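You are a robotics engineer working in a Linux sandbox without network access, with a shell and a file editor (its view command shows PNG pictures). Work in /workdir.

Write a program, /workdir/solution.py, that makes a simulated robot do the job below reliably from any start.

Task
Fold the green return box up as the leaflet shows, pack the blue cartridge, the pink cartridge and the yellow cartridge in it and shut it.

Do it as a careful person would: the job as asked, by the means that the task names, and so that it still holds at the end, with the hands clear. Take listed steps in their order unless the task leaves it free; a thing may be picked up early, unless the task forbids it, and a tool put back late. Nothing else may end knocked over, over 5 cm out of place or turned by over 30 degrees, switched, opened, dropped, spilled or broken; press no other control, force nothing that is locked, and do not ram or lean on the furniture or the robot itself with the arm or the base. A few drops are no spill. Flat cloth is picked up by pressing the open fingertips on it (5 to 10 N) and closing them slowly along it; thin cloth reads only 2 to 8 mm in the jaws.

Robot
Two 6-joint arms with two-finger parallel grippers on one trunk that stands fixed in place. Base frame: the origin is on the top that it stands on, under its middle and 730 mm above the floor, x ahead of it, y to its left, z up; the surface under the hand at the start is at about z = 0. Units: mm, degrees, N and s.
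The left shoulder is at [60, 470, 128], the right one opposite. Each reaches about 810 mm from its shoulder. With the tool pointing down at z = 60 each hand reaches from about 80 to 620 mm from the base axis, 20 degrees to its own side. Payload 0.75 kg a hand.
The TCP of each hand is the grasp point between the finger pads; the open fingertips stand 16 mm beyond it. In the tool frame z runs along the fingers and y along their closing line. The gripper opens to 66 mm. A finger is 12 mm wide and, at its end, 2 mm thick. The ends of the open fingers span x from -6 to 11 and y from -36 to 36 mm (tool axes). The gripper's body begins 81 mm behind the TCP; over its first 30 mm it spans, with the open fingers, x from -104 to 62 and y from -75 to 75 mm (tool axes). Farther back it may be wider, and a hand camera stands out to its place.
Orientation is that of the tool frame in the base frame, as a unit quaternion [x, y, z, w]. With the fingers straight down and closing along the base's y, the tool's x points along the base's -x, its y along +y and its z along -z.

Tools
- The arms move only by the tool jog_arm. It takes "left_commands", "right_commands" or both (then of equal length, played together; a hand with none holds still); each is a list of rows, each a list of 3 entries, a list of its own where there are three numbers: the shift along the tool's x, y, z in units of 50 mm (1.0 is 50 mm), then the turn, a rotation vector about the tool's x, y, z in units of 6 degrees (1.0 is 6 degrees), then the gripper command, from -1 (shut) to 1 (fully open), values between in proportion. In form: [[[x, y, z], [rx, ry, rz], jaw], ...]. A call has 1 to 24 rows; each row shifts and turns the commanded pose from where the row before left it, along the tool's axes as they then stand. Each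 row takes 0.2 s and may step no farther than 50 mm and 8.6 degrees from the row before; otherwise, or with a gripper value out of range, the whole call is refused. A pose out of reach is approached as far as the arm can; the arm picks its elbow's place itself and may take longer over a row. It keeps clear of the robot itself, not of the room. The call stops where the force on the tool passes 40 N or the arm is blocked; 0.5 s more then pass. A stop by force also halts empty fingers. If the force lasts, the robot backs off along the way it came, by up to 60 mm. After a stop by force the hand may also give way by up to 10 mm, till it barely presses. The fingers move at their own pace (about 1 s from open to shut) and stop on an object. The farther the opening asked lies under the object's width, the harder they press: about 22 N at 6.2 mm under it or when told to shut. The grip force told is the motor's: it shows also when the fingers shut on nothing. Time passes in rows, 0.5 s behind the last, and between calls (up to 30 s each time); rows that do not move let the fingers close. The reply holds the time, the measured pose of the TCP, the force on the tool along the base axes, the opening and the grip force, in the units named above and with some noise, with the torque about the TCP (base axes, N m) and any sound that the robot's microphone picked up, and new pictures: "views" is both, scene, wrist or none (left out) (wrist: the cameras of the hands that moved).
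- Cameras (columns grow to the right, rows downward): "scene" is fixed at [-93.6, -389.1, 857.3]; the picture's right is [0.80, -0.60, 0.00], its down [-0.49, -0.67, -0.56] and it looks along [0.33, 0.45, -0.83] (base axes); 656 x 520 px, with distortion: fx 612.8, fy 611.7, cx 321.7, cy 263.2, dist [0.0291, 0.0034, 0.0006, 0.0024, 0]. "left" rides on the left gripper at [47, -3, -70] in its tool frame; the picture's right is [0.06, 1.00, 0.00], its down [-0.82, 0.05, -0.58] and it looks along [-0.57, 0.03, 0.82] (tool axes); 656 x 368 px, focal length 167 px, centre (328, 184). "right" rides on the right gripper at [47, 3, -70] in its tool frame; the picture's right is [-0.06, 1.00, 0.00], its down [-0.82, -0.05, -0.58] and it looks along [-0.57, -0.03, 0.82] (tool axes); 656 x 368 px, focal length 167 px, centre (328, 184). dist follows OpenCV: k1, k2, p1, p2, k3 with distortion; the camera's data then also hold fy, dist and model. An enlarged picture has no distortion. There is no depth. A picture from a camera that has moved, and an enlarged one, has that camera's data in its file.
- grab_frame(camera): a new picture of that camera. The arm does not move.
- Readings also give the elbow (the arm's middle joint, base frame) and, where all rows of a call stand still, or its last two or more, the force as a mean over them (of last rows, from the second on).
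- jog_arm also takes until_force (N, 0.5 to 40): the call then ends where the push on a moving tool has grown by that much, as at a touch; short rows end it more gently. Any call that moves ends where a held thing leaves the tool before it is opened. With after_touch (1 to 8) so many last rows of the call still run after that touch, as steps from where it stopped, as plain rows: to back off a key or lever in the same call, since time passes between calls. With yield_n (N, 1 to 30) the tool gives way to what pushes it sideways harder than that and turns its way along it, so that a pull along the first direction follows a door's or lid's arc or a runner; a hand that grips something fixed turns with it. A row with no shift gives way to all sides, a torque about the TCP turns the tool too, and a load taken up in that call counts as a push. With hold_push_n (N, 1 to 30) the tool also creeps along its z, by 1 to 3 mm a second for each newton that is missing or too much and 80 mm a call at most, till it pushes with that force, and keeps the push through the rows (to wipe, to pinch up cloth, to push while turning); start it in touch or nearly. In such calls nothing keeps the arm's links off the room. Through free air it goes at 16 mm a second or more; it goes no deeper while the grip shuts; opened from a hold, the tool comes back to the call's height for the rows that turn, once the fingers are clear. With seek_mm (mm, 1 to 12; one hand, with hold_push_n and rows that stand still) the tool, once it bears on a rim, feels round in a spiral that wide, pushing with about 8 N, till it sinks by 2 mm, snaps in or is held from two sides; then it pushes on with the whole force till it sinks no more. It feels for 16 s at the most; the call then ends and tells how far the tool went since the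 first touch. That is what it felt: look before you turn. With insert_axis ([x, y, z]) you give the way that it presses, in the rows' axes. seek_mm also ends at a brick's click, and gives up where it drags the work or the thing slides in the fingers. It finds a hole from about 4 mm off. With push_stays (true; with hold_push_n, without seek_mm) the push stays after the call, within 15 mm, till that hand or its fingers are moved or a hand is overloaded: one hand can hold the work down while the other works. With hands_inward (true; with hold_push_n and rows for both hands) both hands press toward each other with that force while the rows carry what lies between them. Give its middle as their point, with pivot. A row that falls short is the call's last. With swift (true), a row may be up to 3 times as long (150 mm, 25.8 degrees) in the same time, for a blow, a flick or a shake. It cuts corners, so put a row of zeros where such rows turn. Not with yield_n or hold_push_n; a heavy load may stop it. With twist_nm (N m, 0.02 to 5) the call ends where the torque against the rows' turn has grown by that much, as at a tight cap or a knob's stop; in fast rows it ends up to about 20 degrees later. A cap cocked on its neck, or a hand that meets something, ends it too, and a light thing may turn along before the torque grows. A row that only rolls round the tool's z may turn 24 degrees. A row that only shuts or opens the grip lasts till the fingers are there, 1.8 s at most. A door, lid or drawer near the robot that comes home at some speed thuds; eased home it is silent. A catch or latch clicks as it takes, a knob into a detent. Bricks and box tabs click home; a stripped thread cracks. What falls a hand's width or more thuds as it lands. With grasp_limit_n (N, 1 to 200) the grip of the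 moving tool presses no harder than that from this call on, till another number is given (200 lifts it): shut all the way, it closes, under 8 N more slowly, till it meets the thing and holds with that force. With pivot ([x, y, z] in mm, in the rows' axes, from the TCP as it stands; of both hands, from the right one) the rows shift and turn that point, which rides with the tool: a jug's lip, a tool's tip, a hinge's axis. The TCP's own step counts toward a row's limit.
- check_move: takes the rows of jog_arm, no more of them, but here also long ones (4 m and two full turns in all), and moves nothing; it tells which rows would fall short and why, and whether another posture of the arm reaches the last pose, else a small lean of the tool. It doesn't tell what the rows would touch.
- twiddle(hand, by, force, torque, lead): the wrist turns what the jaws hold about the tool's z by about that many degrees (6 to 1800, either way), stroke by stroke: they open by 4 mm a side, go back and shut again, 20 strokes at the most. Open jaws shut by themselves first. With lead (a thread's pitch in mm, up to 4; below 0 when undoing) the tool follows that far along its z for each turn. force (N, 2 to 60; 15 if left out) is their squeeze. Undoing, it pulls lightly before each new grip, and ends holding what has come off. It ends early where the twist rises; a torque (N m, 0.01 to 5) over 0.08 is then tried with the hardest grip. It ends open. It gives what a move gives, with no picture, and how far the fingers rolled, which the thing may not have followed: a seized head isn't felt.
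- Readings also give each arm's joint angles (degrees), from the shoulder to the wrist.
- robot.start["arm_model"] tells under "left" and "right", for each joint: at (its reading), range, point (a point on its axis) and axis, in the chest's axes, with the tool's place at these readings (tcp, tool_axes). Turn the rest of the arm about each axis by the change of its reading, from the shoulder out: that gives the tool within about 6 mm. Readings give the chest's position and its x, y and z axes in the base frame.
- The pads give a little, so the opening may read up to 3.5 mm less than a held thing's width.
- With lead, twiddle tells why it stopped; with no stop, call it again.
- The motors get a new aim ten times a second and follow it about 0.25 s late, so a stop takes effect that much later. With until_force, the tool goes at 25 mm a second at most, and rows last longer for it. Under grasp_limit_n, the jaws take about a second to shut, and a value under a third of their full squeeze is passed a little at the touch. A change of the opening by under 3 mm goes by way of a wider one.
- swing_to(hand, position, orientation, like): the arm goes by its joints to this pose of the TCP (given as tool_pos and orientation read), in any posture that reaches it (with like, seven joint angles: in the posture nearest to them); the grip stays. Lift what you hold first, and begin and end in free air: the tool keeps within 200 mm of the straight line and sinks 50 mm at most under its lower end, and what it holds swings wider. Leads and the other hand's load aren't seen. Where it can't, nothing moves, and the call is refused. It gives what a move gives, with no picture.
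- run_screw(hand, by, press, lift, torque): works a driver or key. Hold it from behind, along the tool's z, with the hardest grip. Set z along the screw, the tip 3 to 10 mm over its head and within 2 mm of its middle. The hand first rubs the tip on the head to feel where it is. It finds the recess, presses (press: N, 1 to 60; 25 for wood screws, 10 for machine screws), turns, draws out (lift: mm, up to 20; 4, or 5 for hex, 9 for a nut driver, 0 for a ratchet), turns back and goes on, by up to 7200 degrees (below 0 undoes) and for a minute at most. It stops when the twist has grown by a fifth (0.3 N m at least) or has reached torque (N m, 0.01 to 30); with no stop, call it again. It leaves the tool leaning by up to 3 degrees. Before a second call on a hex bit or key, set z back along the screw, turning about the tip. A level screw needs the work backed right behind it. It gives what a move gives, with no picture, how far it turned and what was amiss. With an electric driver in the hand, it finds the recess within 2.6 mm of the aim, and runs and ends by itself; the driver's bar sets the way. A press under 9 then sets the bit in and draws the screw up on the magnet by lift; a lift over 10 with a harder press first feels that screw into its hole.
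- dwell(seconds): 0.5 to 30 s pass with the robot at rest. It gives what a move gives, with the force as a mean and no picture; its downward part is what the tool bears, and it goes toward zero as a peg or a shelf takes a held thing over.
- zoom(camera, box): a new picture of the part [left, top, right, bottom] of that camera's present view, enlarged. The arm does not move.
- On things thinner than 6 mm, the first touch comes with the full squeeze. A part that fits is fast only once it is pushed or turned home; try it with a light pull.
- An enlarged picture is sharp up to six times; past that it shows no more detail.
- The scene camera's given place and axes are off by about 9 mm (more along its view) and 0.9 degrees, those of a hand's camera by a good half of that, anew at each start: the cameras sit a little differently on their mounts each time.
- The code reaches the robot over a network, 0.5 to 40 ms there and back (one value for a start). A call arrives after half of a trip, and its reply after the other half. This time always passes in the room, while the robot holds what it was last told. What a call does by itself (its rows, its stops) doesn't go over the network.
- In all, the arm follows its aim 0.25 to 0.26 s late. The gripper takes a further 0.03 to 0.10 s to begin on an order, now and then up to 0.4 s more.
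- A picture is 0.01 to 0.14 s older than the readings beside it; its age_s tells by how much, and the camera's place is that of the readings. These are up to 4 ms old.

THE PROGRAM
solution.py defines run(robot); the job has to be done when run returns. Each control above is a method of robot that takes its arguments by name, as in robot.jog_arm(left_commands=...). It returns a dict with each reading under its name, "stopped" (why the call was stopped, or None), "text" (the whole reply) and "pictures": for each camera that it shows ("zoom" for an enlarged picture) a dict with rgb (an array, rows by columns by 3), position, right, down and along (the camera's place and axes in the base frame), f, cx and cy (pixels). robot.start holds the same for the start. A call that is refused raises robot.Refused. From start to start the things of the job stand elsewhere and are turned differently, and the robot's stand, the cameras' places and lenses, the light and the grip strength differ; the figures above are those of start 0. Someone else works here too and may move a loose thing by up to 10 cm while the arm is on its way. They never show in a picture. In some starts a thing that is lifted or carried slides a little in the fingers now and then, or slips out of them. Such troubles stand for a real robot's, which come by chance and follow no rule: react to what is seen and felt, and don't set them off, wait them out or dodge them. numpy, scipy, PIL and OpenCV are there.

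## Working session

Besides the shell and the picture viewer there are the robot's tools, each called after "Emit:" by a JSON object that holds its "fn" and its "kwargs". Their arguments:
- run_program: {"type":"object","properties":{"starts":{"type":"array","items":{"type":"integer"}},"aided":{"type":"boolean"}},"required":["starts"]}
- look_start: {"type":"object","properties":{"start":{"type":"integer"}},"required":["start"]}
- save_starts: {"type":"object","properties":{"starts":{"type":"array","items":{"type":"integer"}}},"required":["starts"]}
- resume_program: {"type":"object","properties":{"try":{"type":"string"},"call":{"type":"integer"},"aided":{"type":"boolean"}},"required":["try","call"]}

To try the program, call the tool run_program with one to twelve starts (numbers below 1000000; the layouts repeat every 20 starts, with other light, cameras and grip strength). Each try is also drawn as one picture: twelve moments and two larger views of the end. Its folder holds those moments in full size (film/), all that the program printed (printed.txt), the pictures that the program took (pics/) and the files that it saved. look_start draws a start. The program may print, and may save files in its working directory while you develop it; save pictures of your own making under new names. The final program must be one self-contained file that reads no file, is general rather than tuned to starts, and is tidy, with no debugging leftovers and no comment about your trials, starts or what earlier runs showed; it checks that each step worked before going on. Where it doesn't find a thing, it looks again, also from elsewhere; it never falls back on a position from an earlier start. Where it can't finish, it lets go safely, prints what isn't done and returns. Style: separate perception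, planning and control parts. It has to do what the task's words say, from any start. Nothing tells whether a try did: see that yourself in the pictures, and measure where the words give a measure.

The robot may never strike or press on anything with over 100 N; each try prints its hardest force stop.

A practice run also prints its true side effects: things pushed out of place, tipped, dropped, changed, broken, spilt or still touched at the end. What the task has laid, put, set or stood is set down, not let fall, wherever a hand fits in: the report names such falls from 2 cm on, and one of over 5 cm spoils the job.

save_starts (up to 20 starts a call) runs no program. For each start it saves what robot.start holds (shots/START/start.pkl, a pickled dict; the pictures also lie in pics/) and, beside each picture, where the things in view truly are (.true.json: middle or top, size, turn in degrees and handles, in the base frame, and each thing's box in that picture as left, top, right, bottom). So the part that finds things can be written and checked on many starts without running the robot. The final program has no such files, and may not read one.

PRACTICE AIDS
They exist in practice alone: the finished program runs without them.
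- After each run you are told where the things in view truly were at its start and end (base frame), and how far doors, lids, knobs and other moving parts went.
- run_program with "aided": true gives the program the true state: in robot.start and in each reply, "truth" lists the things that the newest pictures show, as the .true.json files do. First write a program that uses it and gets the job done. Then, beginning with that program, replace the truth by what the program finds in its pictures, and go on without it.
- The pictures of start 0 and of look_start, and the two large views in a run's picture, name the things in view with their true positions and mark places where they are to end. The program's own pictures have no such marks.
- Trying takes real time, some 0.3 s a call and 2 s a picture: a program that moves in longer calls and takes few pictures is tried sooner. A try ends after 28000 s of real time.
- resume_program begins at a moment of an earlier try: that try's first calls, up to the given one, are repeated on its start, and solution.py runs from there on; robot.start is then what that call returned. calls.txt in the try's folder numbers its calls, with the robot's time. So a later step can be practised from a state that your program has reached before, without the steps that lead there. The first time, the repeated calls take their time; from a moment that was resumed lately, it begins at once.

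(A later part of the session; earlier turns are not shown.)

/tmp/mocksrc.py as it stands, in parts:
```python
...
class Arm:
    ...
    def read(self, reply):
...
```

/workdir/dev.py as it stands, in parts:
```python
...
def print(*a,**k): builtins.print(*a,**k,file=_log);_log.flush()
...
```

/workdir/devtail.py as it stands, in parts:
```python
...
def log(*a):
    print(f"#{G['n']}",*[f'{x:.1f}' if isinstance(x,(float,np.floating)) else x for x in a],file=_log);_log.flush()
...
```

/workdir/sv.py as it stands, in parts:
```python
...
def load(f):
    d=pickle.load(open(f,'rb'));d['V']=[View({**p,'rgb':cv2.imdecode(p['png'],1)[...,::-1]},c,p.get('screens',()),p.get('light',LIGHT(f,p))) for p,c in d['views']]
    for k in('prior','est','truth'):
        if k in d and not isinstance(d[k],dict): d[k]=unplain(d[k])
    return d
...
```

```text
truly, parts that move: green return box right side turns from 90 (shut) to 0 (open) degrees: -0 at the start, -0 to 153.1 on the way, 89.9 at the end; green return box right front ear turns from 90 (shut) to 0 (open) degrees: -0 at the start, -51.8 to 147 on the way, 89.6 at the end; green return box right back ear turns from 90 (shut) to 0 (open) degrees: 0 at the start, -51.8 to 161.3 on the way, 91.5 at the end; green return box front wall turns from 90 (shut) to 0 (open) degrees: -0 at the start, -0.1 to 90.5 on the way, 89.5 at the end; green return box wall top turns from 90 (shut) to 0 (open) degrees: -0 at the start, -0.5 to 96.8 on the way, 91.9 at the end; green return box back wall turns from 90 (shut) to 0 (open) degrees: -0 at the start, -0.7 to 90.5 on the way, 88 at the end; green return box inner wall turns from 90 (shut) to 0 (open) degrees: -0 at the start, -0 to 109.5 on the way, 87.4 at the end; green return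 box right lid wing turns from 90 (shut) to 0 (open) degrees: 0 at the start, 0 to 158.6 on the way, 90.9 at the end
done

start 108: the program ran to its end; ended at 1388 s after 908 calls; force stops 0; side effects: none; picture: runs/081_start108/film.png
truly, at the start (base frame, mm): green return box middle [297.0, 162.0, 2.0], turned -6.0 degrees; blue cartridge middle [301.0, -99.0, 8.0], turned -115.0 degrees; green return box inside top [297.0, 164.0, 3.0], turned -6.0 degrees; pink cartridge middle [100.0, -127.0, 8.0], turned 77.0 degrees; yellow cartridge middle [481.0, -157.0, 8.0], turned -130.0 degrees; green return box front wall middle [287.0, 72.0, 2.0], turned to -0.0 degrees (shut 90.0, open 0.0); green return box right side middle [407.0, 151.0, 2.0], turned to -0.0 degrees (shut 90.0, open 0.0); green return box right front ear middle [398.0, 64.0, 2.0], turned to -0.0 degrees (shut 90.0, open 0.0); green return box wall top middle [284.0, 40.0, 2.0], turned to -0.0 degrees (shut 90.0, open 0.0); green return box inner wall middle [281.0, 8.0, 2.0], turned to -0.0 degrees (shut 90.0, open 0.0); green return box back wall middle [306.0, 253.0, 2.0], turned to -0.0 degrees (shut 90.0, open 0.0); green return box right back ear middle [416.0, 238.0, 2.0], turned to 0.0 degrees (shut 90.0, open 0.0); green return box left side middle [187.0, 174.0, 2.0], turned to -0.0 degrees (shut 90.0, open 0.0); green return box left front ear middle [178.0, 87.0, 2.0], turned to -0.0 degrees (shut 90.0, open 0.0); green return box left back ear middle [196.0, 261.0, 2.0], turned to 0.0 degrees (shut 90.0, open 0.0); leaflet middle [572.0, 243.0, 133.0], turned -77.0 degrees
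truly, at the end (base frame, mm): green return box middle [202.0, -60.0, 2.0], turned -5.0 degrees; green return box inside top [202.0, -58.0, 3.0], turned -5.0 degrees; guide post middle [269.0, 641.0, 43.0], turned 90.0 degrees; guide post middle [221.0, 641.0, 43.0], turned 90.0 degrees; guide post middle [269.0, 689.0, 43.0], turned 90.0 degrees; guide post middle [221.0, 689.0, 43.0], turned 90.0 degrees; wing nut middle [335.0, 665.0, 12.0], turned -90.0 degrees; green return box wall top middle [196.0, -118.0, 60.0], turned to 90.9 degrees (shut 90.0, open 0.0); green return box front wall middle [196.0, -121.0, 31.0], turned to 89.5 degrees (shut 90.0, open 0.0); wing nut middle [390.0, 665.0, 12.0], turned -90.0 degrees; green return box inner wall middle [197.0, -114.0, 31.0], turned to 88.4 degrees (shut 90.0, open 0.0); green return box lid flap middle [197.0, -110.0, 32.0], turned to 86.2 degrees (shut 90.0, open 0.0); leaflet middle [572.0, 243.0, 133.0], turned -77.0 degrees; bale marker middle [450.0, 665.0, 9.0], turned -90.0 degrees; green return box right side middle [283.0, -67.0, 31.0], turned to 89.9 degrees (shut 90.0, open 0.0); green return box lid middle [202.0, -53.0, 58.0], turned to 93.6 degrees (shut 90.0, open 0.0)
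truly, parts that move: green return box front wall turns from 90 (shut) to 0 (open) degrees: -0 at the start, -0.1 to 90.5 on the way, 89.5 at the end; green return box right side turns from 90 (shut) to 0 (open) degrees: -0 at the start, -0 to 158.6 on the way, 89.9 at the end; green return box right front ear turns from 90 (shut) to 0 (open) degrees: -0 at the start, -70.2 to 147.2 on the way, 89.6 at the end; green return box wall top turns from 90 (shut) to 0 (open) degrees: -0 at the start, -0.6 to 96.8 on the way, 90.9 at the end; green return box inner wall turns from 90 (shut) to 0 (open) degrees: -0 at the start, -0 to 110 on the way, 88.4 at the end; green return box back wall turns from 90 (shut) to 0 (open) degrees: -0 at the start, -0.8 to 90.5 on the way, 88 at the end; green return box right back ear turns from 90 (shut) to 0 (open) degrees: 0 at the start, -70.2 to 159.9 on the way, 90.9 at the end; green return box left side turns from 90 (shut) to 0 (open) degrees: -0 at the start, -0 to 154.6 on the way, 89.9 at the end
done

start 109: the program ran to its end; ended at 1444 s after 933 calls; force stops 0; side effects: none; picture: runs/081_start109/film.png
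truly, at the start (base frame, mm): green return box middle [288.0, 145.0, 2.0], turned -12.0 degrees; blue cartridge middle [138.0, -47.0, 8.0], turned 5.0 degrees; green return box inside top [288.0, 147.0, 3.0], turned -12.0 degrees; pink cartridge middle [329.0, -310.0, 8.0], turned -168.0 degrees; yellow cartridge middle [185.0, -206.0, 8.0], turned 171.0 degrees; green return box right side middle [396.0, 122.0, 2.0], turned to -0.0 degrees (shut 90.0, open 0.0); green return box right front ear middle [378.0, 36.0, 2.0], turned to -0.0 degrees (shut 90.0, open 0.0); green return box front wall middle [269.0, 56.0, 2.0], turned to -0.0 degrees (shut 90.0, open 0.0); green return box wall top middle [262.0, 25.0, 2.0], turned to -0.0 degrees (shut 90.0, open 0.0); green return box inner wall middle [255.0, -6.0, 2.0], turned to -0.0 degrees (shut 90.0, open 0.0); leaflet middle [567.0, 113.0, 133.0], turned -102.0 degrees; green return box right back ear middle [414.0, 208.0, 2.0], turned to 0.0 degrees (shut 90.0, open 0.0); green return box back wall middle [307.0, 234.0, 2.0], turned to -0.0 degrees (shut 90.0, open 0.0); green return box left side middle [180.0, 168.0, 2.0], turned to -0.0 degrees (shut 90.0, open 0.0); green return box left front ear middle [161.0, 83.0, 2.0], turned to -0.0 degrees (shut 90.0, open 0.0); green return box left back ear middle [198.0, 254.0, 2.0], turned to 0.0 degrees (shut 90.0, open 0.0)
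truly, at the end (base frame, mm): green return box middle [203.0, -66.0, 2.0], turned -2.0 degrees; green return box inside top [203.0, -64.0, 3.0], turned -2.0 degrees; wing nut middle [335.0, 565.0, 12.0], turned -90.0 degrees; wing nut middle [390.0, 565.0, 12.0], turned -90.0 degrees; bale marker middle [450.0, 565.0, 9.0], turned -90.0 degrees; green return box wall top middle [202.0, -124.0, 59.0], turned to 92.5 degrees (shut 90.0, open 0.0); green return box front wall middle [202.0, -128.0, 31.0], turned to 89.5 degrees (shut 90.0, open 0.0); green return box inner wall middle [202.0, -120.0, 31.0], turned to 86.8 degrees (shut 90.0, open 0.0); green return box lid flap middle [202.0, -116.0, 34.0], turned to 87.3 degrees (shut 90.0, open 0.0); green return box left front ear middle [150.0, -123.0, 31.0], turned to 89.6 degrees (shut 90.0, open 0.0); green return box lid middle [204.0, -59.0, 59.0], turned to 92.5 degrees (shut 90.0, open 0.0); green return box right lid wing middle [278.0, -64.0, 38.0], turned to 96.3 degrees (shut 90.0, open 0.0); green return box right side middle [285.0, -68.0, 31.0], turned to 89.8 degrees (shut 90.0, open 0.0); green return box left lid wing middle [128.0, -59.0, 38.0], turned to 94.9 degrees (shut 90.0, open 0.0); green return box left side middle [122.0, -64.0, 31.0], turned to 90.0 degrees (shut 90.0, open 0.0)
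truly, parts that move: green return box right side turns from 90 (shut) to 0 (open) degrees: -0 at the start, -0 to 148.2 on the way, 89.8 at the end; green return box right front ear turns from 90 (shut) to 0 (open) degrees: -0 at the start, -33.2 to 146.1 on the way, 89.6 at the end; green return box front wall turns from 90 (shut) to 0 (open) degrees: -0 at the start, -0.2 to 90.5 on the way, 89.5 at the end; green return box wall top turns from 90 (shut) to 0 (open) degrees: -0 at the start, -0.3 to 97.2 on the way, 92.5 at the end; green return box inner wall turns from 90 (shut) to 0 (open) degrees: -0 at the start, -0 to 109.2 on the way, 86.8 at the end; green return box right back ear turns from 90 (shut) to 0 (open) degrees: 0 at the start, -33.1 to 160.1 on the way, 91.9 at the end; green return box back wall turns from 90 (shut) to 0 (open) degrees: -0 at the start, -0.7 to 90.5 on the way, 88 at the end; green return box left side turns from 90 (shut) to 0 (open) degrees: -0 at the start, -0 to 156.9 on the way, 90 at the end
done

start 110: the program ran to its end; ended at 1738 s after 1109 calls; force stops 1, the hardest at 43 N; side effects: none; picture: runs/081_start110/film.png
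truly, at the start (base frame, mm): green return box middle [146.0, 195.0, 2.0], turned 22.0 degrees; blue cartridge middle [137.0, -206.0, 8.0], turned 113.0 degrees; green return box inside top [145.0, 196.0, 3.0], turned 22.0 degrees; pink cartridge middle [268.0, -19.0, 8.0], turned 158.0 degrees; yellow cartridge middle [174.0, -73.0, 8.0], turned 20.0 degrees; leaflet middle [448.0, 250.0, 133.0], turned -92.0 degrees; green return box inner wall middle [205.0, 51.0, 2.0], turned to -0.0 degrees (shut 90.0, open 0.0); green return box wall top middle [192.0, 81.0, 2.0], turned to -0.0 degrees (shut 90.0, open 0.0); green return box right front ear middle [281.0, 155.0, 2.0], turned to -0.0 degrees (shut 90.0, open 0.0); green return box front wall middle [180.0, 111.0, 2.0], turned to -0.0 degrees (shut 90.0, open 0.0); green return box right side middle [248.0, 237.0, 2.0], turned to -0.0 degrees (shut 90.0, open 0.0); green return box right back ear middle [215.0, 318.0, 2.0], turned to 0.0 degrees (shut 90.0, open 0.0); green return box right lid wing middle [169.0, 398.0, 2.0], turned to 0.0 degrees (shut 90.0, open 0.0); green return box left front ear middle [77.0, 72.0, 2.0], turned to -0.0 degrees (shut 90.0, open 0.0); green return box back wall middle [112.0, 279.0, 2.0], turned to -0.0 degrees (shut 90.0, open 0.0); green return box lid middle [79.0, 358.0, 2.0], turned to -0.0 degrees (shut 90.0, open 0.0)
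truly, at the end (base frame, mm): green return box middle [203.0, -54.0, 2.0], turned 0.0 degrees; blue cartridge middle [155.0, -49.0, 11.0], turned 89.0 degrees; green return box inside top [203.0, -52.0, 3.0], turned 0.0 degrees; leaflet middle [448.0, 250.0, 133.0], turned -92.0 degrees; guide post middle [119.0, 641.0, 43.0], turned 90.0 degrees; wing nut middle [240.0, 665.0, 12.0], turned -90.0 degrees; bale marker middle [300.0, 665.0, 9.0], turned -90.0 degrees; wing nut middle [185.0, 665.0, 12.0], turned -90.0 degrees; green return box wall top middle [203.0, -113.0, 59.0], turned to 92.4 degrees (shut 90.0, open 0.0); guide post middle [119.0, 689.0, 43.0], turned 90.0 degrees; green return box front wall middle [203.0, -116.0, 31.0], turned to 89.5 degrees (shut 90.0, open 0.0); green return box inner wall middle [203.0, -109.0, 31.0], turned to 86.9 degrees (shut 90.0, open 0.0); green return box lid flap middle [203.0, -104.0, 33.0], turned to 87.0 degrees (shut 90.0, open 0.0); green return box lid middle [204.0, -47.0, 59.0], turned to 92.9 degrees (shut 90.0, open 0.0); green return box right lid wing middle [279.0, -50.0, 38.0], turned to 93.9 degrees (shut 90.0, open 0.0); green return box right side middle [285.0, -55.0, 31.0], turned to 89.9 degrees (shut 90.0, open 0.0)
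truly, parts that move: green return box inner wall turns from 90 (shut) to 0 (open) degrees: -0 at the start, -0 to 108.2 on the way, 86.9 at the end; green return box wall top turns from 90 (shut) to 0 (open) degrees: -0 at the start, -0.2 to 97 on the way, 92.4 at the end; green return box right front ear turns from 90 (shut) to 0 (open) degrees: -0 at the start, -67.7 to 145.5 on the way, 89.6 at the end; green return box front wall turns from 90 (shut) to 0 (open) degrees: -0 at the start, -0.1 to 90.5 on the way, 89.5 at the end; green return box right side turns from 90 (shut) to 0 (open) degrees: -0 at the start, -0 to 157.8 on the way, 89.9 at the end; green return box right back ear turns from 90 (shut) to 0 (open) degrees: 0 at the start, -67.6 to 160.3 on the way, 90.6 at the end; green return box right lid wing turns from 90 (shut) to 0 (open) degrees: 0 at the start, 0 to 159.1 on the way, 93.9 at the end; green return box left front ear turns from 90 (shut) to 0 (open) degrees: -0 at the start, -54.7 to 147.2 on the way, 89.6 at the end
done

start 112: the program ran to its end; ended at 1504 s after 950 calls; force stops 0; side effects: none; picture: runs/081_start112/film.png
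truly, at the start (base frame, mm): green return box middle [221.0, 225.0, 2.0], turned 69.0 degrees; blue cartridge middle [154.0, 15.0, 8.0], turned -103.0 degrees; green return box inside top [220.0, 226.0, 3.0], turned 69.0 degrees; pink cartridge middle [243.0, -45.0, 8.0], turned 45.0 degrees; yellow cartridge middle [302.0, -204.0, 8.0], turned -95.0 degrees; green return box left front ear middle [263.0, 91.0, 2.0], turned to -0.0 degrees (shut 90.0, open 0.0); green return box front wall middle [306.0, 192.0, 2.0], turned to -0.0 degrees (shut 90.0, open 0.0); green return box wall top middle [336.0, 181.0, 2.0], turned to -0.0 degrees (shut 90.0, open 0.0); green return box inner wall middle [366.0, 169.0, 2.0], turned to -0.0 degrees (shut 90.0, open 0.0); leaflet middle [513.0, 152.0, 133.0], turned -91.0 degrees; green return box right front ear middle [343.0, 297.0, 2.0], turned to -0.0 degrees (shut 90.0, open 0.0); green return box left side middle [181.0, 122.0, 2.0], turned to -0.0 degrees (shut 90.0, open 0.0); green return box right side middle [261.0, 328.0, 2.0], turned to -0.0 degrees (shut 90.0, open 0.0); green return box back wall middle [137.0, 258.0, 2.0], turned to -0.0 degrees (shut 90.0, open 0.0); green return box left back ear middle [100.0, 154.0, 2.0], turned to 0.0 degrees (shut 90.0, open 0.0); green return box right back ear middle [179.0, 360.0, 2.0], turned to 0.0 degrees (shut 90.0, open 0.0)
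truly, at the end (base frame, mm): green return box middle [159.0, -63.0, 2.0], turned -12.0 degrees; guide post middle [169.0, 641.0, 43.0], turned 90.0 degrees; guide post middle [121.0, 641.0, 43.0], turned 90.0 degrees; wing nut middle [290.0, 665.0, 12.0], turned -90.0 degrees; wing nut middle [235.0, 665.0, 12.0], turned -90.0 degrees; guide post middle [169.0, 689.0, 43.0], turned 90.0 degrees; bale marker middle [350.0, 665.0, 9.0], turned -90.0 degrees; green return box wall top middle [147.0, -120.0, 59.0], turned to 92.2 degrees (shut 90.0, open 0.0); guide post middle [121.0, 689.0, 43.0], turned 90.0 degrees; green return box front wall middle [147.0, -124.0, 31.0], turned to 89.5 degrees (shut 90.0, open 0.0); green return box inner wall middle [148.0, -117.0, 31.0], turned to 87.0 degrees (shut 90.0, open 0.0); green return box lid flap middle [149.0, -112.0, 33.0], turned to 86.8 degrees (shut 90.0, open 0.0); leaflet middle [520.0, 151.0, 133.0], turned -89.0 degrees; green return box right side middle [239.0, -79.0, 31.0], turned to 89.8 degrees (shut 90.0, open 0.0); green return box right lid wing middle [235.0, -74.0, 38.0], turned to 90.5 degrees (shut 90.0, open 0.0); green return box lid middle [161.0, -56.0, 58.0], turned to 93.1 degrees (shut 90.0, open 0.0)
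truly, parts that move: green return box left front ear turns from 90 (shut) to 0 (open) degrees: -0 at the start, -35 to 146.1 on the way, 89.6 at the end; green return box front wall turns from 90 (shut) to 0 (open) degrees: -0 at the start, -0.2 to 90.5 on the way, 89.5 at the end; green return box wall top turns from 90 (shut) to 0 (open) degrees: -0 at the start, -0.4 to 97 on the way, 92.2 at the end; green return box inner wall turns from 90 (shut) to 0 (open) degrees: -0 at the start, -0 to 109.3 on the way, 87 at the end; green return box right front ear turns from 90 (shut) to 0 (open) degrees: -0 at the start, -34.1 to 145.8 on the way, 89.6 at the end; green return box left side turns from 90 (shut) to 0 (open) degrees: -0 at the start, -0 to 148.6 on the way, 89.8 at the end; green return box right side turns from 90 (shut) to 0 (open) degrees: -0 at the start, -0 to 148.4 on the way, 89.8 at the end; green return box back wall turns from 90 (shut) to 0 (open) degrees: -0 at the start, -0.7 to 90.5 on the way, 87.9 at the end
done

start 114: the program ran to its end; ended at 1356 s after 878 calls; force stops 0; side effects: none; picture: runs/081_start114/film.png
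truly, at the start (base frame, mm): green return box middle [228.0, 49.0, 2.0], turned 32.0 degrees; blue cartridge middle [240.0, -210.0, 8.0], turned 145.0 degrees; green return box inside top [227.0, 51.0, 3.0], turned 32.0 degrees; pink cartridge middle [201.0, -347.0, 8.0], turned 20.0 degrees; yellow cartridge middle [339.0, -371.0, 8.0], turned 88.0 degrees; guide post middle [269.0, 491.0, 43.0], turned 90.0 degrees; wing nut middle [390.0, 515.0, 12.0], turned -90.0 degrees; guide post middle [269.0, 539.0, 43.0], turned 90.0 degrees; bale marker middle [450.0, 515.0, 9.0], turned -90.0 degrees; wing nut middle [335.0, 515.0, 12.0], turned -90.0 degrees; guide post middle [221.0, 491.0, 43.0], turned 90.0 degrees; guide post middle [221.0, 539.0, 43.0], turned 90.0 degrees; green return box right lid wing middle [216.0, 253.0, 2.0], turned to 0.0 degrees (shut 90.0, open 0.0); green return box right back ear middle [275.0, 182.0, 2.0], turned to 0.0 degrees (shut 90.0, open 0.0); leaflet middle [613.0, 800.0, 133.0], turned -90.0 degrees
truly, at the end (base frame, mm): green return box middle [219.0, -66.0, 2.0], turned 1.0 degrees; green return box inside top [219.0, -64.0, 3.0], turned 1.0 degrees; guide post middle [269.0, 491.0, 43.0], turned 90.0 degrees; guide post middle [221.0, 491.0, 43.0], turned 90.0 degrees; guide post middle [269.0, 539.0, 43.0], turned 90.0 degrees; guide post middle [221.0, 539.0, 43.0], turned 90.0 degrees; wing nut middle [335.0, 515.0, 12.0], turned -90.0 degrees; wing nut middle [390.0, 515.0, 12.0], turned -90.0 degrees; bale marker middle [450.0, 515.0, 9.0], turned -90.0 degrees; green return box wall top middle [220.0, -124.0, 59.0], turned to 91.9 degrees (shut 90.0, open 0.0); green return box front wall middle [220.0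, -128.0, 31.0], turned to 89.5 degrees (shut 90.0, open 0.0); green return box inner wall middle [220.0, -120.0, 31.0], turned to 87.4 degrees (shut 90.0, open 0.0); green return box lid flap middle [220.0, -116.0, 30.0], turned to 85.2 degrees (shut 90.0, open 0.0); green return box lid middle [219.0, -59.0, 57.0], turned to 94.6 degrees (shut 90.0, open 0.0); green return box right side middle [301.0, -64.0, 31.0], turned to 89.9 degrees (shut 90.0, open 0.0); green return box right lid wing middle [295.0, -59.0, 36.0], turned to 94.2 degrees (shut 90.0, open 0.0)
truly, parts that move: green return box right lid wing turns from 90 (shut) to 0 (open) degrees: 0 at the start, 0 to 161.5 on the way, 94.2 at the end; green return box right back ear turns from 90 (shut) to 0 (open) degrees: 0 at the start, -34 to 158.7 on the way, 90.7 at the end; green return box lid flap turns from 90 (shut) to 0 (open) degrees: -0 at the start, -0 to 137.5 on the way, 85.2 at the end; green return box lid turns from 90 (shut) to 0 (open) degrees: -0 at the start, -0.4 to 95.1 on the way, 94.6 at the end; green return box back wall turns from 90 (shut) to 0 (open) degrees: -0 at the start, -0.6 to 90.5 on the way, 88.1 at the end; green return box right side turns from 90 (shut) to 0 (open) degrees: -0 at the start, -0 to 148.4 on the way, 89.9 at the end; green return box left back ear turns from 90 (shut) to 0 (open) degrees: 0 at the start, -41.1 to 158.3 on the way, 92.3 at the end; green return box left side turns from 90 (shut) to 0 (open) degrees: -0 at the start, -0 to 150.2 on the way, 89.9 at the end
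done

start 115: the program ran to its end; ended at 1780 s after 1156 calls; force stops 1, the hardest at 40 N; side effects: none; picture: runs/081_start115/film.png
truly, at the start (base frame, mm): green return box middle [88.0, 271.0, 2.0], turned 0.0 degrees; blue cartridge middle [124.0, -195.0, 8.0], turned -71.0 degrees; green return box inside top [88.0, 272.0, 3.0], turned 0.0 degrees; pink cartridge middle [228.0, -220.0, 8.0], turned -2.0 degrees; yellow cartridge middle [152.0, -39.0, 8.0], turned 16.0 degrees; leaflet middle [423.0, 99.0, 133.0], turned -98.0 degrees; green return box right front ear middle [198.0, 183.0, 2.0], turned to -0.0 degrees (shut 90.0, open 0.0); green return box right side middle [199.0, 270.0, 2.0], turned to -0.0 degrees (shut 90.0, open 0.0); green return box right back ear middle [199.0, 358.0, 2.0], turned to 0.0 degrees (shut 90.0, open 0.0); green return box front wall middle [88.0, 180.0, 2.0], turned to -0.0 degrees (shut 90.0, open 0.0); green return box wall top middle [88.0, 147.0, 2.0], turned to -0.0 degrees (shut 90.0, open 0.0); green return box inner wall middle [87.0, 115.0, 2.0], turned to -0.0 degrees (shut 90.0, open 0.0); green return box right lid wing middle [186.0, 449.0, 2.0], turned to 0.0 degrees (shut 90.0, open 0.0); green return box back wall middle [88.0, 361.0, 2.0], turned to -0.0 degrees (shut 90.0, open 0.0); green return box lid middle [89.0, 447.0, 2.0], turned to -0.0 degrees (shut 90.0, open 0.0); green return box left front ear middle [-23.0, 183.0, 2.0], turned to -0.0 degrees (shut 90.0, open 0.0)
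truly, at the end (base frame, mm): green return box middle [197.0, -71.0, 2.0], turned -1.0 degrees; green return box inside top [197.0, -69.0, 3.0], turned -1.0 degrees; green return box wall top middle [196.0, -129.0, 60.0], turned to 91.0 degrees (shut 90.0, open 0.0); wing nut middle [240.0, 665.0, 12.0], turned -90.0 degrees; wing nut middle [185.0, 665.0, 12.0], turned -90.0 degrees; green return box front wall middle [196.0, -132.0, 31.0], turned to 89.5 degrees (shut 90.0, open 0.0); green return box inner wall middle [196.0, -125.0, 31.0], turned to 88.3 degrees (shut 90.0, open 0.0); guide post middle [71.0, 641.0, 43.0], turned 90.0 degrees; green return box lid flap middle [196.0, -121.0, 31.0], turned to 85.7 degrees (shut 90.0, open 0.0); guide post middle [119.0, 689.0, 43.0], turned 90.0 degrees; leaflet middle [423.0, 100.0, 133.0], turned -98.0 degrees; guide post middle [71.0, 689.0, 43.0], turned 90.0 degrees; green return box right side middle [278.0, -72.0, 31.0], turned to 89.8 degrees (shut 90.0, open 0.0); green return box right lid wing middle [273.0, -67.0, 37.0], turned to 92.1 degrees (shut 90.0, open 0.0); green return box lid middle [197.0, -64.0, 57.0], turned to 94.1 degrees (shut 90.0, open 0.0); green return box left lid wing middle [120.0, -65.0, 36.0], turned to 91.3 degrees (shut 90.0, open 0.0)
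truly, parts that move: green return box right front ear turns from 90 (shut) to 0 (open) degrees: -0 at the start, -36.5 to 151 on the way, 89.6 at the end; green return box right side turns from 90 (shut) to 0 (open) degrees: -0 at the start, -0 to 148.9 on the way, 89.8 at the end; green return box right back ear turns from 90 (shut) to 0 (open) degrees: 0 at the start, -36.4 to 159.5 on the way, 90.2 at the end; green return box front wall turns from 90 (shut) to 0 (open) degrees: -0 at the start, -0.2 to 90.5 on the way, 89.5 at the end; green return box wall top turns from 90 (shut) to 0 (open) degrees: -0 at the start, -0.8 to 97 on the way, 91 at the end; green return box inner wall turns from 90 (shut) to 0 (open) degrees: -0 at the start, -0 to 102.4 on the way, 88.3 at the end; green return box right lid wing turns from 90 (shut) to 0 (open) degrees: 0 at the start, 0 to 161.5 on the way, 92.1 at the end; green return box back wall turns from 90 (shut) to 0 (open) degrees: -0 at the start, -1.5 to 90.5 on the way, 88 at the end
done
```

```bash
cd /workdir; for r in runs/081*; do echo == $r; ./lg $(basename $r) | grep -a -E "cupped|squeezed|waited|rocked|again|drawn|loosed| lock \[|TROUBLE|NOFIT|stopped in.*N" | cut -c1-110 | tr '\n' ';' | cut -c1-900; echo; done; ./lg 081_start103 | sed -n '/CK3/,$p' | cut -c1-170
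```

```text
== runs/081_start100
#539 cupped 26.3 [-0.5 -0.4 -3.7] ;#545 squeezed 8.1 [0.9 -3. -1.9] ;#546 drawn 8.1 [0.7 -4.6 -3.8] ;#547 loosed 14.3 [0.8 -5.2 -3.9] ;#566 lock [61.8 61.8] 2 ;

== runs/081_start101
#488 cupped 24.9 [-3.2 0.3 -2.1] ;#495 squeezed 8.3 [2.2 -4.1 -1.3] ;#496 drawn 8.3 [1.8 -5. -3.3] ;#497 loosed 14.4 [0. 2.4 5.8] ;#516 lock [61.8 61.8] 2 ;

== runs/081_start102
#488 cupped 28.0 [0.5 -4.4 -11.5] ;#495 squeezed 8.2 [1.4 -1.8 0.3] ;#496 drawn 8.2 [1.4 -3.8 -1.8] ;#497 loosed 14.2 [0.4 -1.1 0.1] ;#517 lock [60.1 60.1] 2 ;

== runs/081_start103
#578 cupped 28.7 [0.8 -1.7 -2.1] ;#585 squeezed 8.1 [0.4 -1.3 -0.9] ;#586 drawn 8.1 [0.6 -3.7 -2.8] ;#587 loosed 14.5 [0.2 -3.5 -2.9] ;#604 lock [60.7 60.7] 0 ;#614 squeezed 8.4 [-0.6 0.4 1.2] ;#615 drawn 8.4 [-0.9 -2.9 0.3] ;#616 loosed 14.1 [-1.4 -2.5 0.2] ;#631 lock [60.4 60.4] 0 ;#641 squeezed 8.2 [0.5 0.5 0.7] ;#642 drawn 8.2 [0.3 -2.9 -0.7] ;#643 loosed 14.9 [-0.1 -2.5 -0.8] ;#652 look3 63/1441 NOFIT [140 28 49.0] ;#652 TROUBLE the box does not show as expected look:854<look:1587<approach:1561<lock:1991<lock_front:2195;#716 cupped 24.7 [-1.8 -3.1 -2. ] ;#723 squeezed 8.4 [2.9 -1.3 2. ] ;#724 drawn 8.4 [0.9 -1.9 0.3] ;#725 loosed 13.4 [-3.8 3.8 7.5] ;#735 look2 0/1044 NOFIT [320 250 53.7] ;#735 TROUBLE the box does not show as expected look:854<look:1587<approach:1561<tow:1669<set_stage:1642;#744 look2 0/1414 NOFIT [29 250 55.2] FW100 WT74 IW75;#744 TROUBLE the box does not show as 

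== runs/081_start106
#491 cupped 25.5 [-0.6 3.1 -8.1] ;#499 squeezed 8.6 [0.2 0.1 -2.8] ;#500 drawn 8.6 [-1.9 3.2 -4.6] ;#501 loosed 14.5 [-1.5 1.3 -2.7] ;#517 lock [60.9 60.9] 2 ;#908 TROUBLE the flap has not gone in tuck:2061<shut:2239<attempt:2112;

== runs/081_start107
#501 cupped 25.3 [3.1 -6.4 -12.2] ;#508 squeezed 18.2 [-0.7 -3.8 -2.4] ;#509 waited 8.6 [-1.5 -1.8 -2. ] ;#510 drawn 8.6 [-1.5 -4.1 -3.8] ;#511 loosed 13.6 [-0.4 -0.6 -1. ] ;#531 lock [61.3 61.3] 2 ;

== runs/081_start108
#501 cupped 20.5 [-1.7 -0.5 -5.2] ;#507 squeezed 8.1 [0.2 -1.2 -1. ] ;#508 drawn 8.1 [-0.2 -3. -3. ] ;#509 loosed 14.1 [-1. 2.4 5.2] ;#528 lock [60.9 60.9] 2 ;

== runs/081_start109
#512 cupped 23.5 [1.9 0.4 -0.4] ;#521 squeezed 8.4 [-0.6 -2.3 -3.3] ;#522 drawn 8.4 [-0.6 -4.6 -5.2] ;#523 loosed 14.3 [-0.7 -4.6 -5.3] ;#543 lock [61.3 61.3] 2 ;

== runs/081_start110
#655 cupped 24.9 [-5.9 -2.7 -18.4] ;#662 squeezed 16.1 [1.4 -1.9 -3.5] ;#663 waited 8.5 [1.3 -0.6 -3.7] ;#664 drawn 8.5 [-4.5 -0.5 -3.5] ;#665 loosed 14.5 [-4.8 -0.3 -3.4] ;#681 lock [61.1 61.1] 2 ;#742 ! stopped in row 4 (left hand):  43 N  [];#742 TROUBLE stopped in row 4 (left hand):  43 N  send:1418<follow:1430<move:1449<go:1526<fold:1865;

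== runs/081_start112
#539 cupped 26.8 [1.4 -5. -4.6] ;#546 squeezed 8.3 [0.5 -0.8 0.2] ;#547 drawn 8.3 [0.6 -3.6 -1.7] ;#548 loosed 14.3 [0.2 -3.5 -1.9] ;#567 lock [61.5 61.5] 2 ;#938 TROUBLE a move fell short send:1418<follow:1430<swing:1459<travel:1534<go_home:1539;

== runs/081_start114
#476 cupped 26.2 [0.3 -2.8 -10.5] ;#483 squeezed 17.8 [-0.3 -0.9 -2. ] ;#484 waited 8.5 [-0.8 0.8 -1.3] ;#485 drawn 8.5 [-0.7 -1.9 -3.3] ;#486 loosed 14.2 [-0.5 1.2 -0.9] ;#506 lock [60.7 60.7] 2 ;

== runs/081_start115
#215 ! stopped in row 1 (left hand):  40 N  [];#215 TROUBLE stopped in row 1 (left hand):  40 N  send:1418<grip:1498<pry:1835<start_crease:1807<fold_up:2160;#631 cupped 23.8 [-4. -2.5 -8.8] ;#638 squeezed 8.3 [2. 0.5 -1.4] ;#639 drawn 8.3 [0.3 -1.5 -3.3] ;#640 loosed 14.0 [-1.7 2.4 -1.9] ;#660 lock [60.8 60.8] 2 ;

#462 CK3 turn the ears in clock 743 real 756 
#467 look3 799/146 [229 59 -2.8] 
#483 pry inner -1 table -1.6 card 0.8 angle -2.1 width 53.1 49.6 0.1
#490 look3 803/123 [230 64 -2.5] IW1
#494 look3 829/120 [230 64 -2.5] 
#504 pry inner -1 table -1.5 card 0.6 angle -1.9 width 53.4 53.0 6.7
#511 look3 797/127 [231 68 -2.6] IW18
#513 cart yellow 1.8 [219. -212.] 16.0
#515 cart yellow 0.9 [218. -210.] 16.0
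#526 cart yellow 0.9 [419. -316.] 16.0
#530 look3 988/178 [231 68 -2.6] 
#535 look3 1005/241 [230 68 -2.5] 
#551 brake 2.8 [-2.4 0.2 -5.8] 
#558 look3 688/220 [230 67 -3.2] FW13 WT50 IW17
#569 raised [-1.4 2.4 1. ] 
#577 ! stopped in row 3 (right hand): the held thing left the tool; the commanded pose is now the measured one []
#578 cupped 28.7 [0.8 -1.7 -2.1] 
#579 ! stopped in row 2 (right hand): the held thing left the tool; the commanded pose is now the measured one []
#585 squeezed 8.1 [0.4 -1.3 -0.9] 
#586 drawn 8.1 [0.6 -3.7 -2.8] 
#587 loosed 14.5 [0.2 -3.5 -2.9] 
#591 CK4 roll the front wall over the ears clock 926 real 977 
#596 look3 749/108 [231 68 -2.9] 
#604 lock [60.7 60.7] 0 
#610 look3 824/102 [231 69 -2.9] 
#614 squeezed 8.4 [-0.6 0.4 1.2] 
#615 drawn 8.4 [-0.9 -2.9 0.3] 
#616 loosed 14.1 [-1.4 -2.5 0.2] 
#624 look3 745/113 [232 69 -3.3] 
#631 lock [60.4 60.4] 0 
#637 look3 823/126 [232 69 -3.3] 
#641 squeezed 8.2 [0.5 0.5 0.7] 
#642 drawn 8.2 [0.3 -2.9 -0.7] 
#643 loosed 14.9 [-0.1 -2.5 -0.8] 
#652 look3 63/1441 NOFIT [140 28 49.0] 
#652 TROUBLE the box does not show as expected look:854<look:1587<approach:1561<lock:1991<lock_front:2195
#656 ! None ["right hand out of reach, approached as far as the arm can: row 1 (row 1: the arm can't take that pose from this posture; short by 0.0 mm and 3.0 degre"]
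#665 look2 725/275 [175 50 48.7] FW51 WT48 IW70
#668 look2 596/231 [175 50 48.7] 
#676 drag [200. 85.] 48.7 [-2.5 -0.7 0.4] 
#681 look2 596/268 [200 78 52.1] 
#685 look2 708/234 [200 79 52.1] 
#690 look3 796/259 [200 79 52.2] 
#708 raised [-11.8 3. -0.4] 
#716 cupped 24.7 [-1.8 -3.1 -2. ] 
#723 squeezed 8.4 [2.9 -1.3 2. ] 
#724 drawn 8.4 [0.9 -1.9 0.3] 
#725 loosed 13.4 [-3.8 3.8 7.5] 
#735 look2 0/1044 NOFIT [320 250 53.7] 
#735 TROUBLE the box does not show as expected look:854<look:1587<approach:1561<tow:1669<set_stage:1642
#744 look2 0/1414 NOFIT [29 250 55.2] FW100 WT74 IW75
#744 TROUBLE the box does not show as expected look:854<look:1587<inspect:1606<attempt:2111
#752 look2 0/1374 NOFIT [29 250 59.7] FW100 WT29 IW108
#752 TROUBLE the box does not show as expected look:854<look:1587<inspect:1606<attempt:2111
#760 look2 0/1377 NOFIT [29 250 59.7] FW100 WT29 IW108
#760 TROUBLE the box does not show as expected look:854<look:1587<inspect:1606<attempt:2111
#768 look2 0/1400 NOFIT [29 250 55.2] FW100 WT29 IW117
#768 TROUBLE the box does not show as expected look:854<look:1587<inspect:1606<attempt:2111
#776 look2 0/1299 NOFIT [29 250 44.7] FW90 WT38 IW117
#776 TROUBLE the box does not show as expected look:854<look:1587<inspect:1606<attempt:2111
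#784 look2 0/1400 NOFIT [29 250 55.2] FW100 WT29 IW117
#784 TROUBLE the box does not show as expected look:854<look:1587<inspect:1606<attempt:2111
#788 STOPPED lock the front wall the box does not show as expected
```

```bash
cd /workdir; cat > t.py <<'E'
import pickle,glob,re,numpy as np
for r in sorted(glob.glob('runs/07[79]_start*')):
    L=open(r+'/log.txt',errors='ignore').read().split('\n')
    last=None
    for l in L:
        m=re.match(r'#(\d+)\s+look',l)
        if m: last=int(m[1])
        m=re.match(r'#(\d+) lock \[(.*)\] (\d)(.*)',l)
        if m:
            t=pickle.load(open(f'{r}/look{last:04d}.pk','rb'))['truth'][2]
            f,w,i=t['front'],t['top'],t['inner'];s=np.radians
            y=-58.2*np.cos(s(f))-6.6*np.cos(s(f+w))-60.2*np.cos(s(f+w+i));z=1.5+58.2*np.sin(s(f))+6.6*np.sin(s(f+w))+60.2*np.sin(s(f+w+i))
            print(r[5:],m[1],f,w,i,'tab y %.2f z %.2f'%(y,z),'clicks',m[3],m[2],m[4][-40:])
E
python t.py
```

```text
077_start40 524 89.7 76.9 102.2 tab y 7.38 z 1.04 clicks 2 61.6 61.6  T[252 50 -6] RBE94
077_start42 567 89.6 77.9 101.3 tab y 7.30 z 0.94 clicks 2 60.7 60.7  T[245 57 1] RBE93 LBE92
077_start43 619 89.7 77.0 102.1 tab y 7.38 z 1.03 clicks 2 60.1 60.1  T[220 60 -2] RBE92 LBE92
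077_start44 570 89.6 79.8 99.4 tab y 7.34 z 0.73 clicks 2 61.5 61.5  T[236 53 -2] RBE92
077_start45 888 89.6 78.5 100.7 tab y 7.31 z 0.87 clicks 2 61.4 61.4  T[230 80 -3] RBE92 LBE92
077_start46 634 89.6 78.1 101.0 tab y 7.41 z 0.92 clicks 2 61.5 61.5  T[240 -61 -176] RBE92 LBE94
077_start47 501 89.6 79.2 100.0 tab y 7.33 z 0.79 clicks 2 60.5 60.5  T[231 79 1] LBE92
077_start49 541 89.6 78.3 100.8 tab y 7.41 z 0.90 clicks 2 61.3 61.3  T[228 72 -5] RBE92 LBE93
077_start50 635 89.9 69.5 109.1 tab y 7.65 z 1.84 clicks 0 62.4 62.4  T[195 92 11] WT70 IW109 RBE92 LBE92
077_start50 669 89.9 69.5 109.2 tab y 7.55 z 1.84 clicks 0 62. 62.  T[195 92 12] WT69 IW109 RBE92 LBE92
077_start50 701 89.8 69.6 108.9 tab y 7.76 z 1.85 clicks 0 62.2 62.2  T[196 94 12] WT70 IW109 RBE92 LBE92
077_start50 729 89.8 69.7 108.6 tab y 7.97 z 1.84 clicks 0 62.1 62.1  T[196 95 12] WT70 IW107 RBE92 LBE92
077_start50 760 89.7 75.4 103.6 tab y 7.44 z 1.21 clicks 2 60.1 60.1  T[196 96 12] RBE92 LBE92
077_start52 576 89.7 77.5 101.7 tab y 7.29 z 0.97 clicks 2 60.3 60.3  T[233 62 3] RBE93 LBE92
077_start54 546 89.8 69.6 108.9 tab y 7.76 z 1.85 clicks 0 62.3 62.3  T[228 67 2] WT70 IW108 RBE93 LBE92
077_start54 576 89.9 69.5 109.0 tab y 7.76 z 1.85 clicks 0 62. 62.  T[228 65 2] WT70 IW109 RBE93 LBE92
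077_start54 607 89.7 76.1 103.0 tab y 7.35 z 1.13 clicks 2 60.5 60.5  T[229 63 2] RBE93 LBE92
079_start64 577 89.6 80.2 99.0 tab y 7.35 z 0.68 clicks 2 60.5 60.5  T[232 54 -4] WT88 LBE92
079_start65 576 89.6 78.3 100.9 tab y 7.31 z 0.90 clicks 2 61.1 61.1  T[245 63 -1] RBE93 LBE93
079_start68 517 89.6 77.8 101.4 tab y 7.30 z 0.95 clicks 2 61.8 61.8  T[223 67 -4] RBE92 LBE93
079_start70 680 89.7 77.4 101.7 tab y 7.39 z 0.99 clicks 2 60.2 60.2  T[212 65 6] RBE93 LBE93
079_start71 511 89.7 77.4 101.7 tab y 7.39 z 0.99 clicks 2 61.9 61.9  T[256 50 0] RBE92 LBE92
079_start73 504 89.6 78.4 100.7 tab y 7.42 z 0.89 clicks 2 61.3 61.3  T[238 54 -7] RBE94 LBE92
079_start75 635 89.6 77.9 101.2 tab y 7.40 z 0.94 clicks 2 60.2 60.2  T[209 -32 3] WT87 IW92 RBE94 LBE93
079_start76 500 89.8 69.6 108.8 tab y 7.87 z 1.85 clicks 0 62.2 62.2  T[244 63 -1] WT69 IW109 RBE92 LBE93
079_start76 532 89.7 75.7 103.4 tab y 7.34 z 1.18 clicks 2 60.5 60.5  T[244 62 -1] RBE92 LBE93
079_start77 484 89.6 78.7 100.5 tab y 7.32 z 0.85 clicks 2 61.7 61.7  T[245 66 -4] RBE92 LBE92
079_start78 515 89.8 69.7 108.9 tab y 7.66 z 1.83 clicks 0 64.8 64.8  T[240 63 -4] WT69 IW109 RBE92 LBE92
079_start78 547 89.6 77.5 101.6 tab y 7.39 z 0.99 clicks 2 63.3 63.3  T[241 65 -4] RBE92 LBE92
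079_start79 587 89.7 77.4 101.8 tab y 7.28 z 0.98 clicks 2 59.6 59.6  T[246 64 2] RBE92 LBE93
```

```bash
cd /workdir; python sv.py v/a.png n runs/081_start103/look0610.pk runs/081_start103/look0637.pk runs/081_start103/look0652.pk runs/081_start103/look0735.pk
```

```text
(no output)
```

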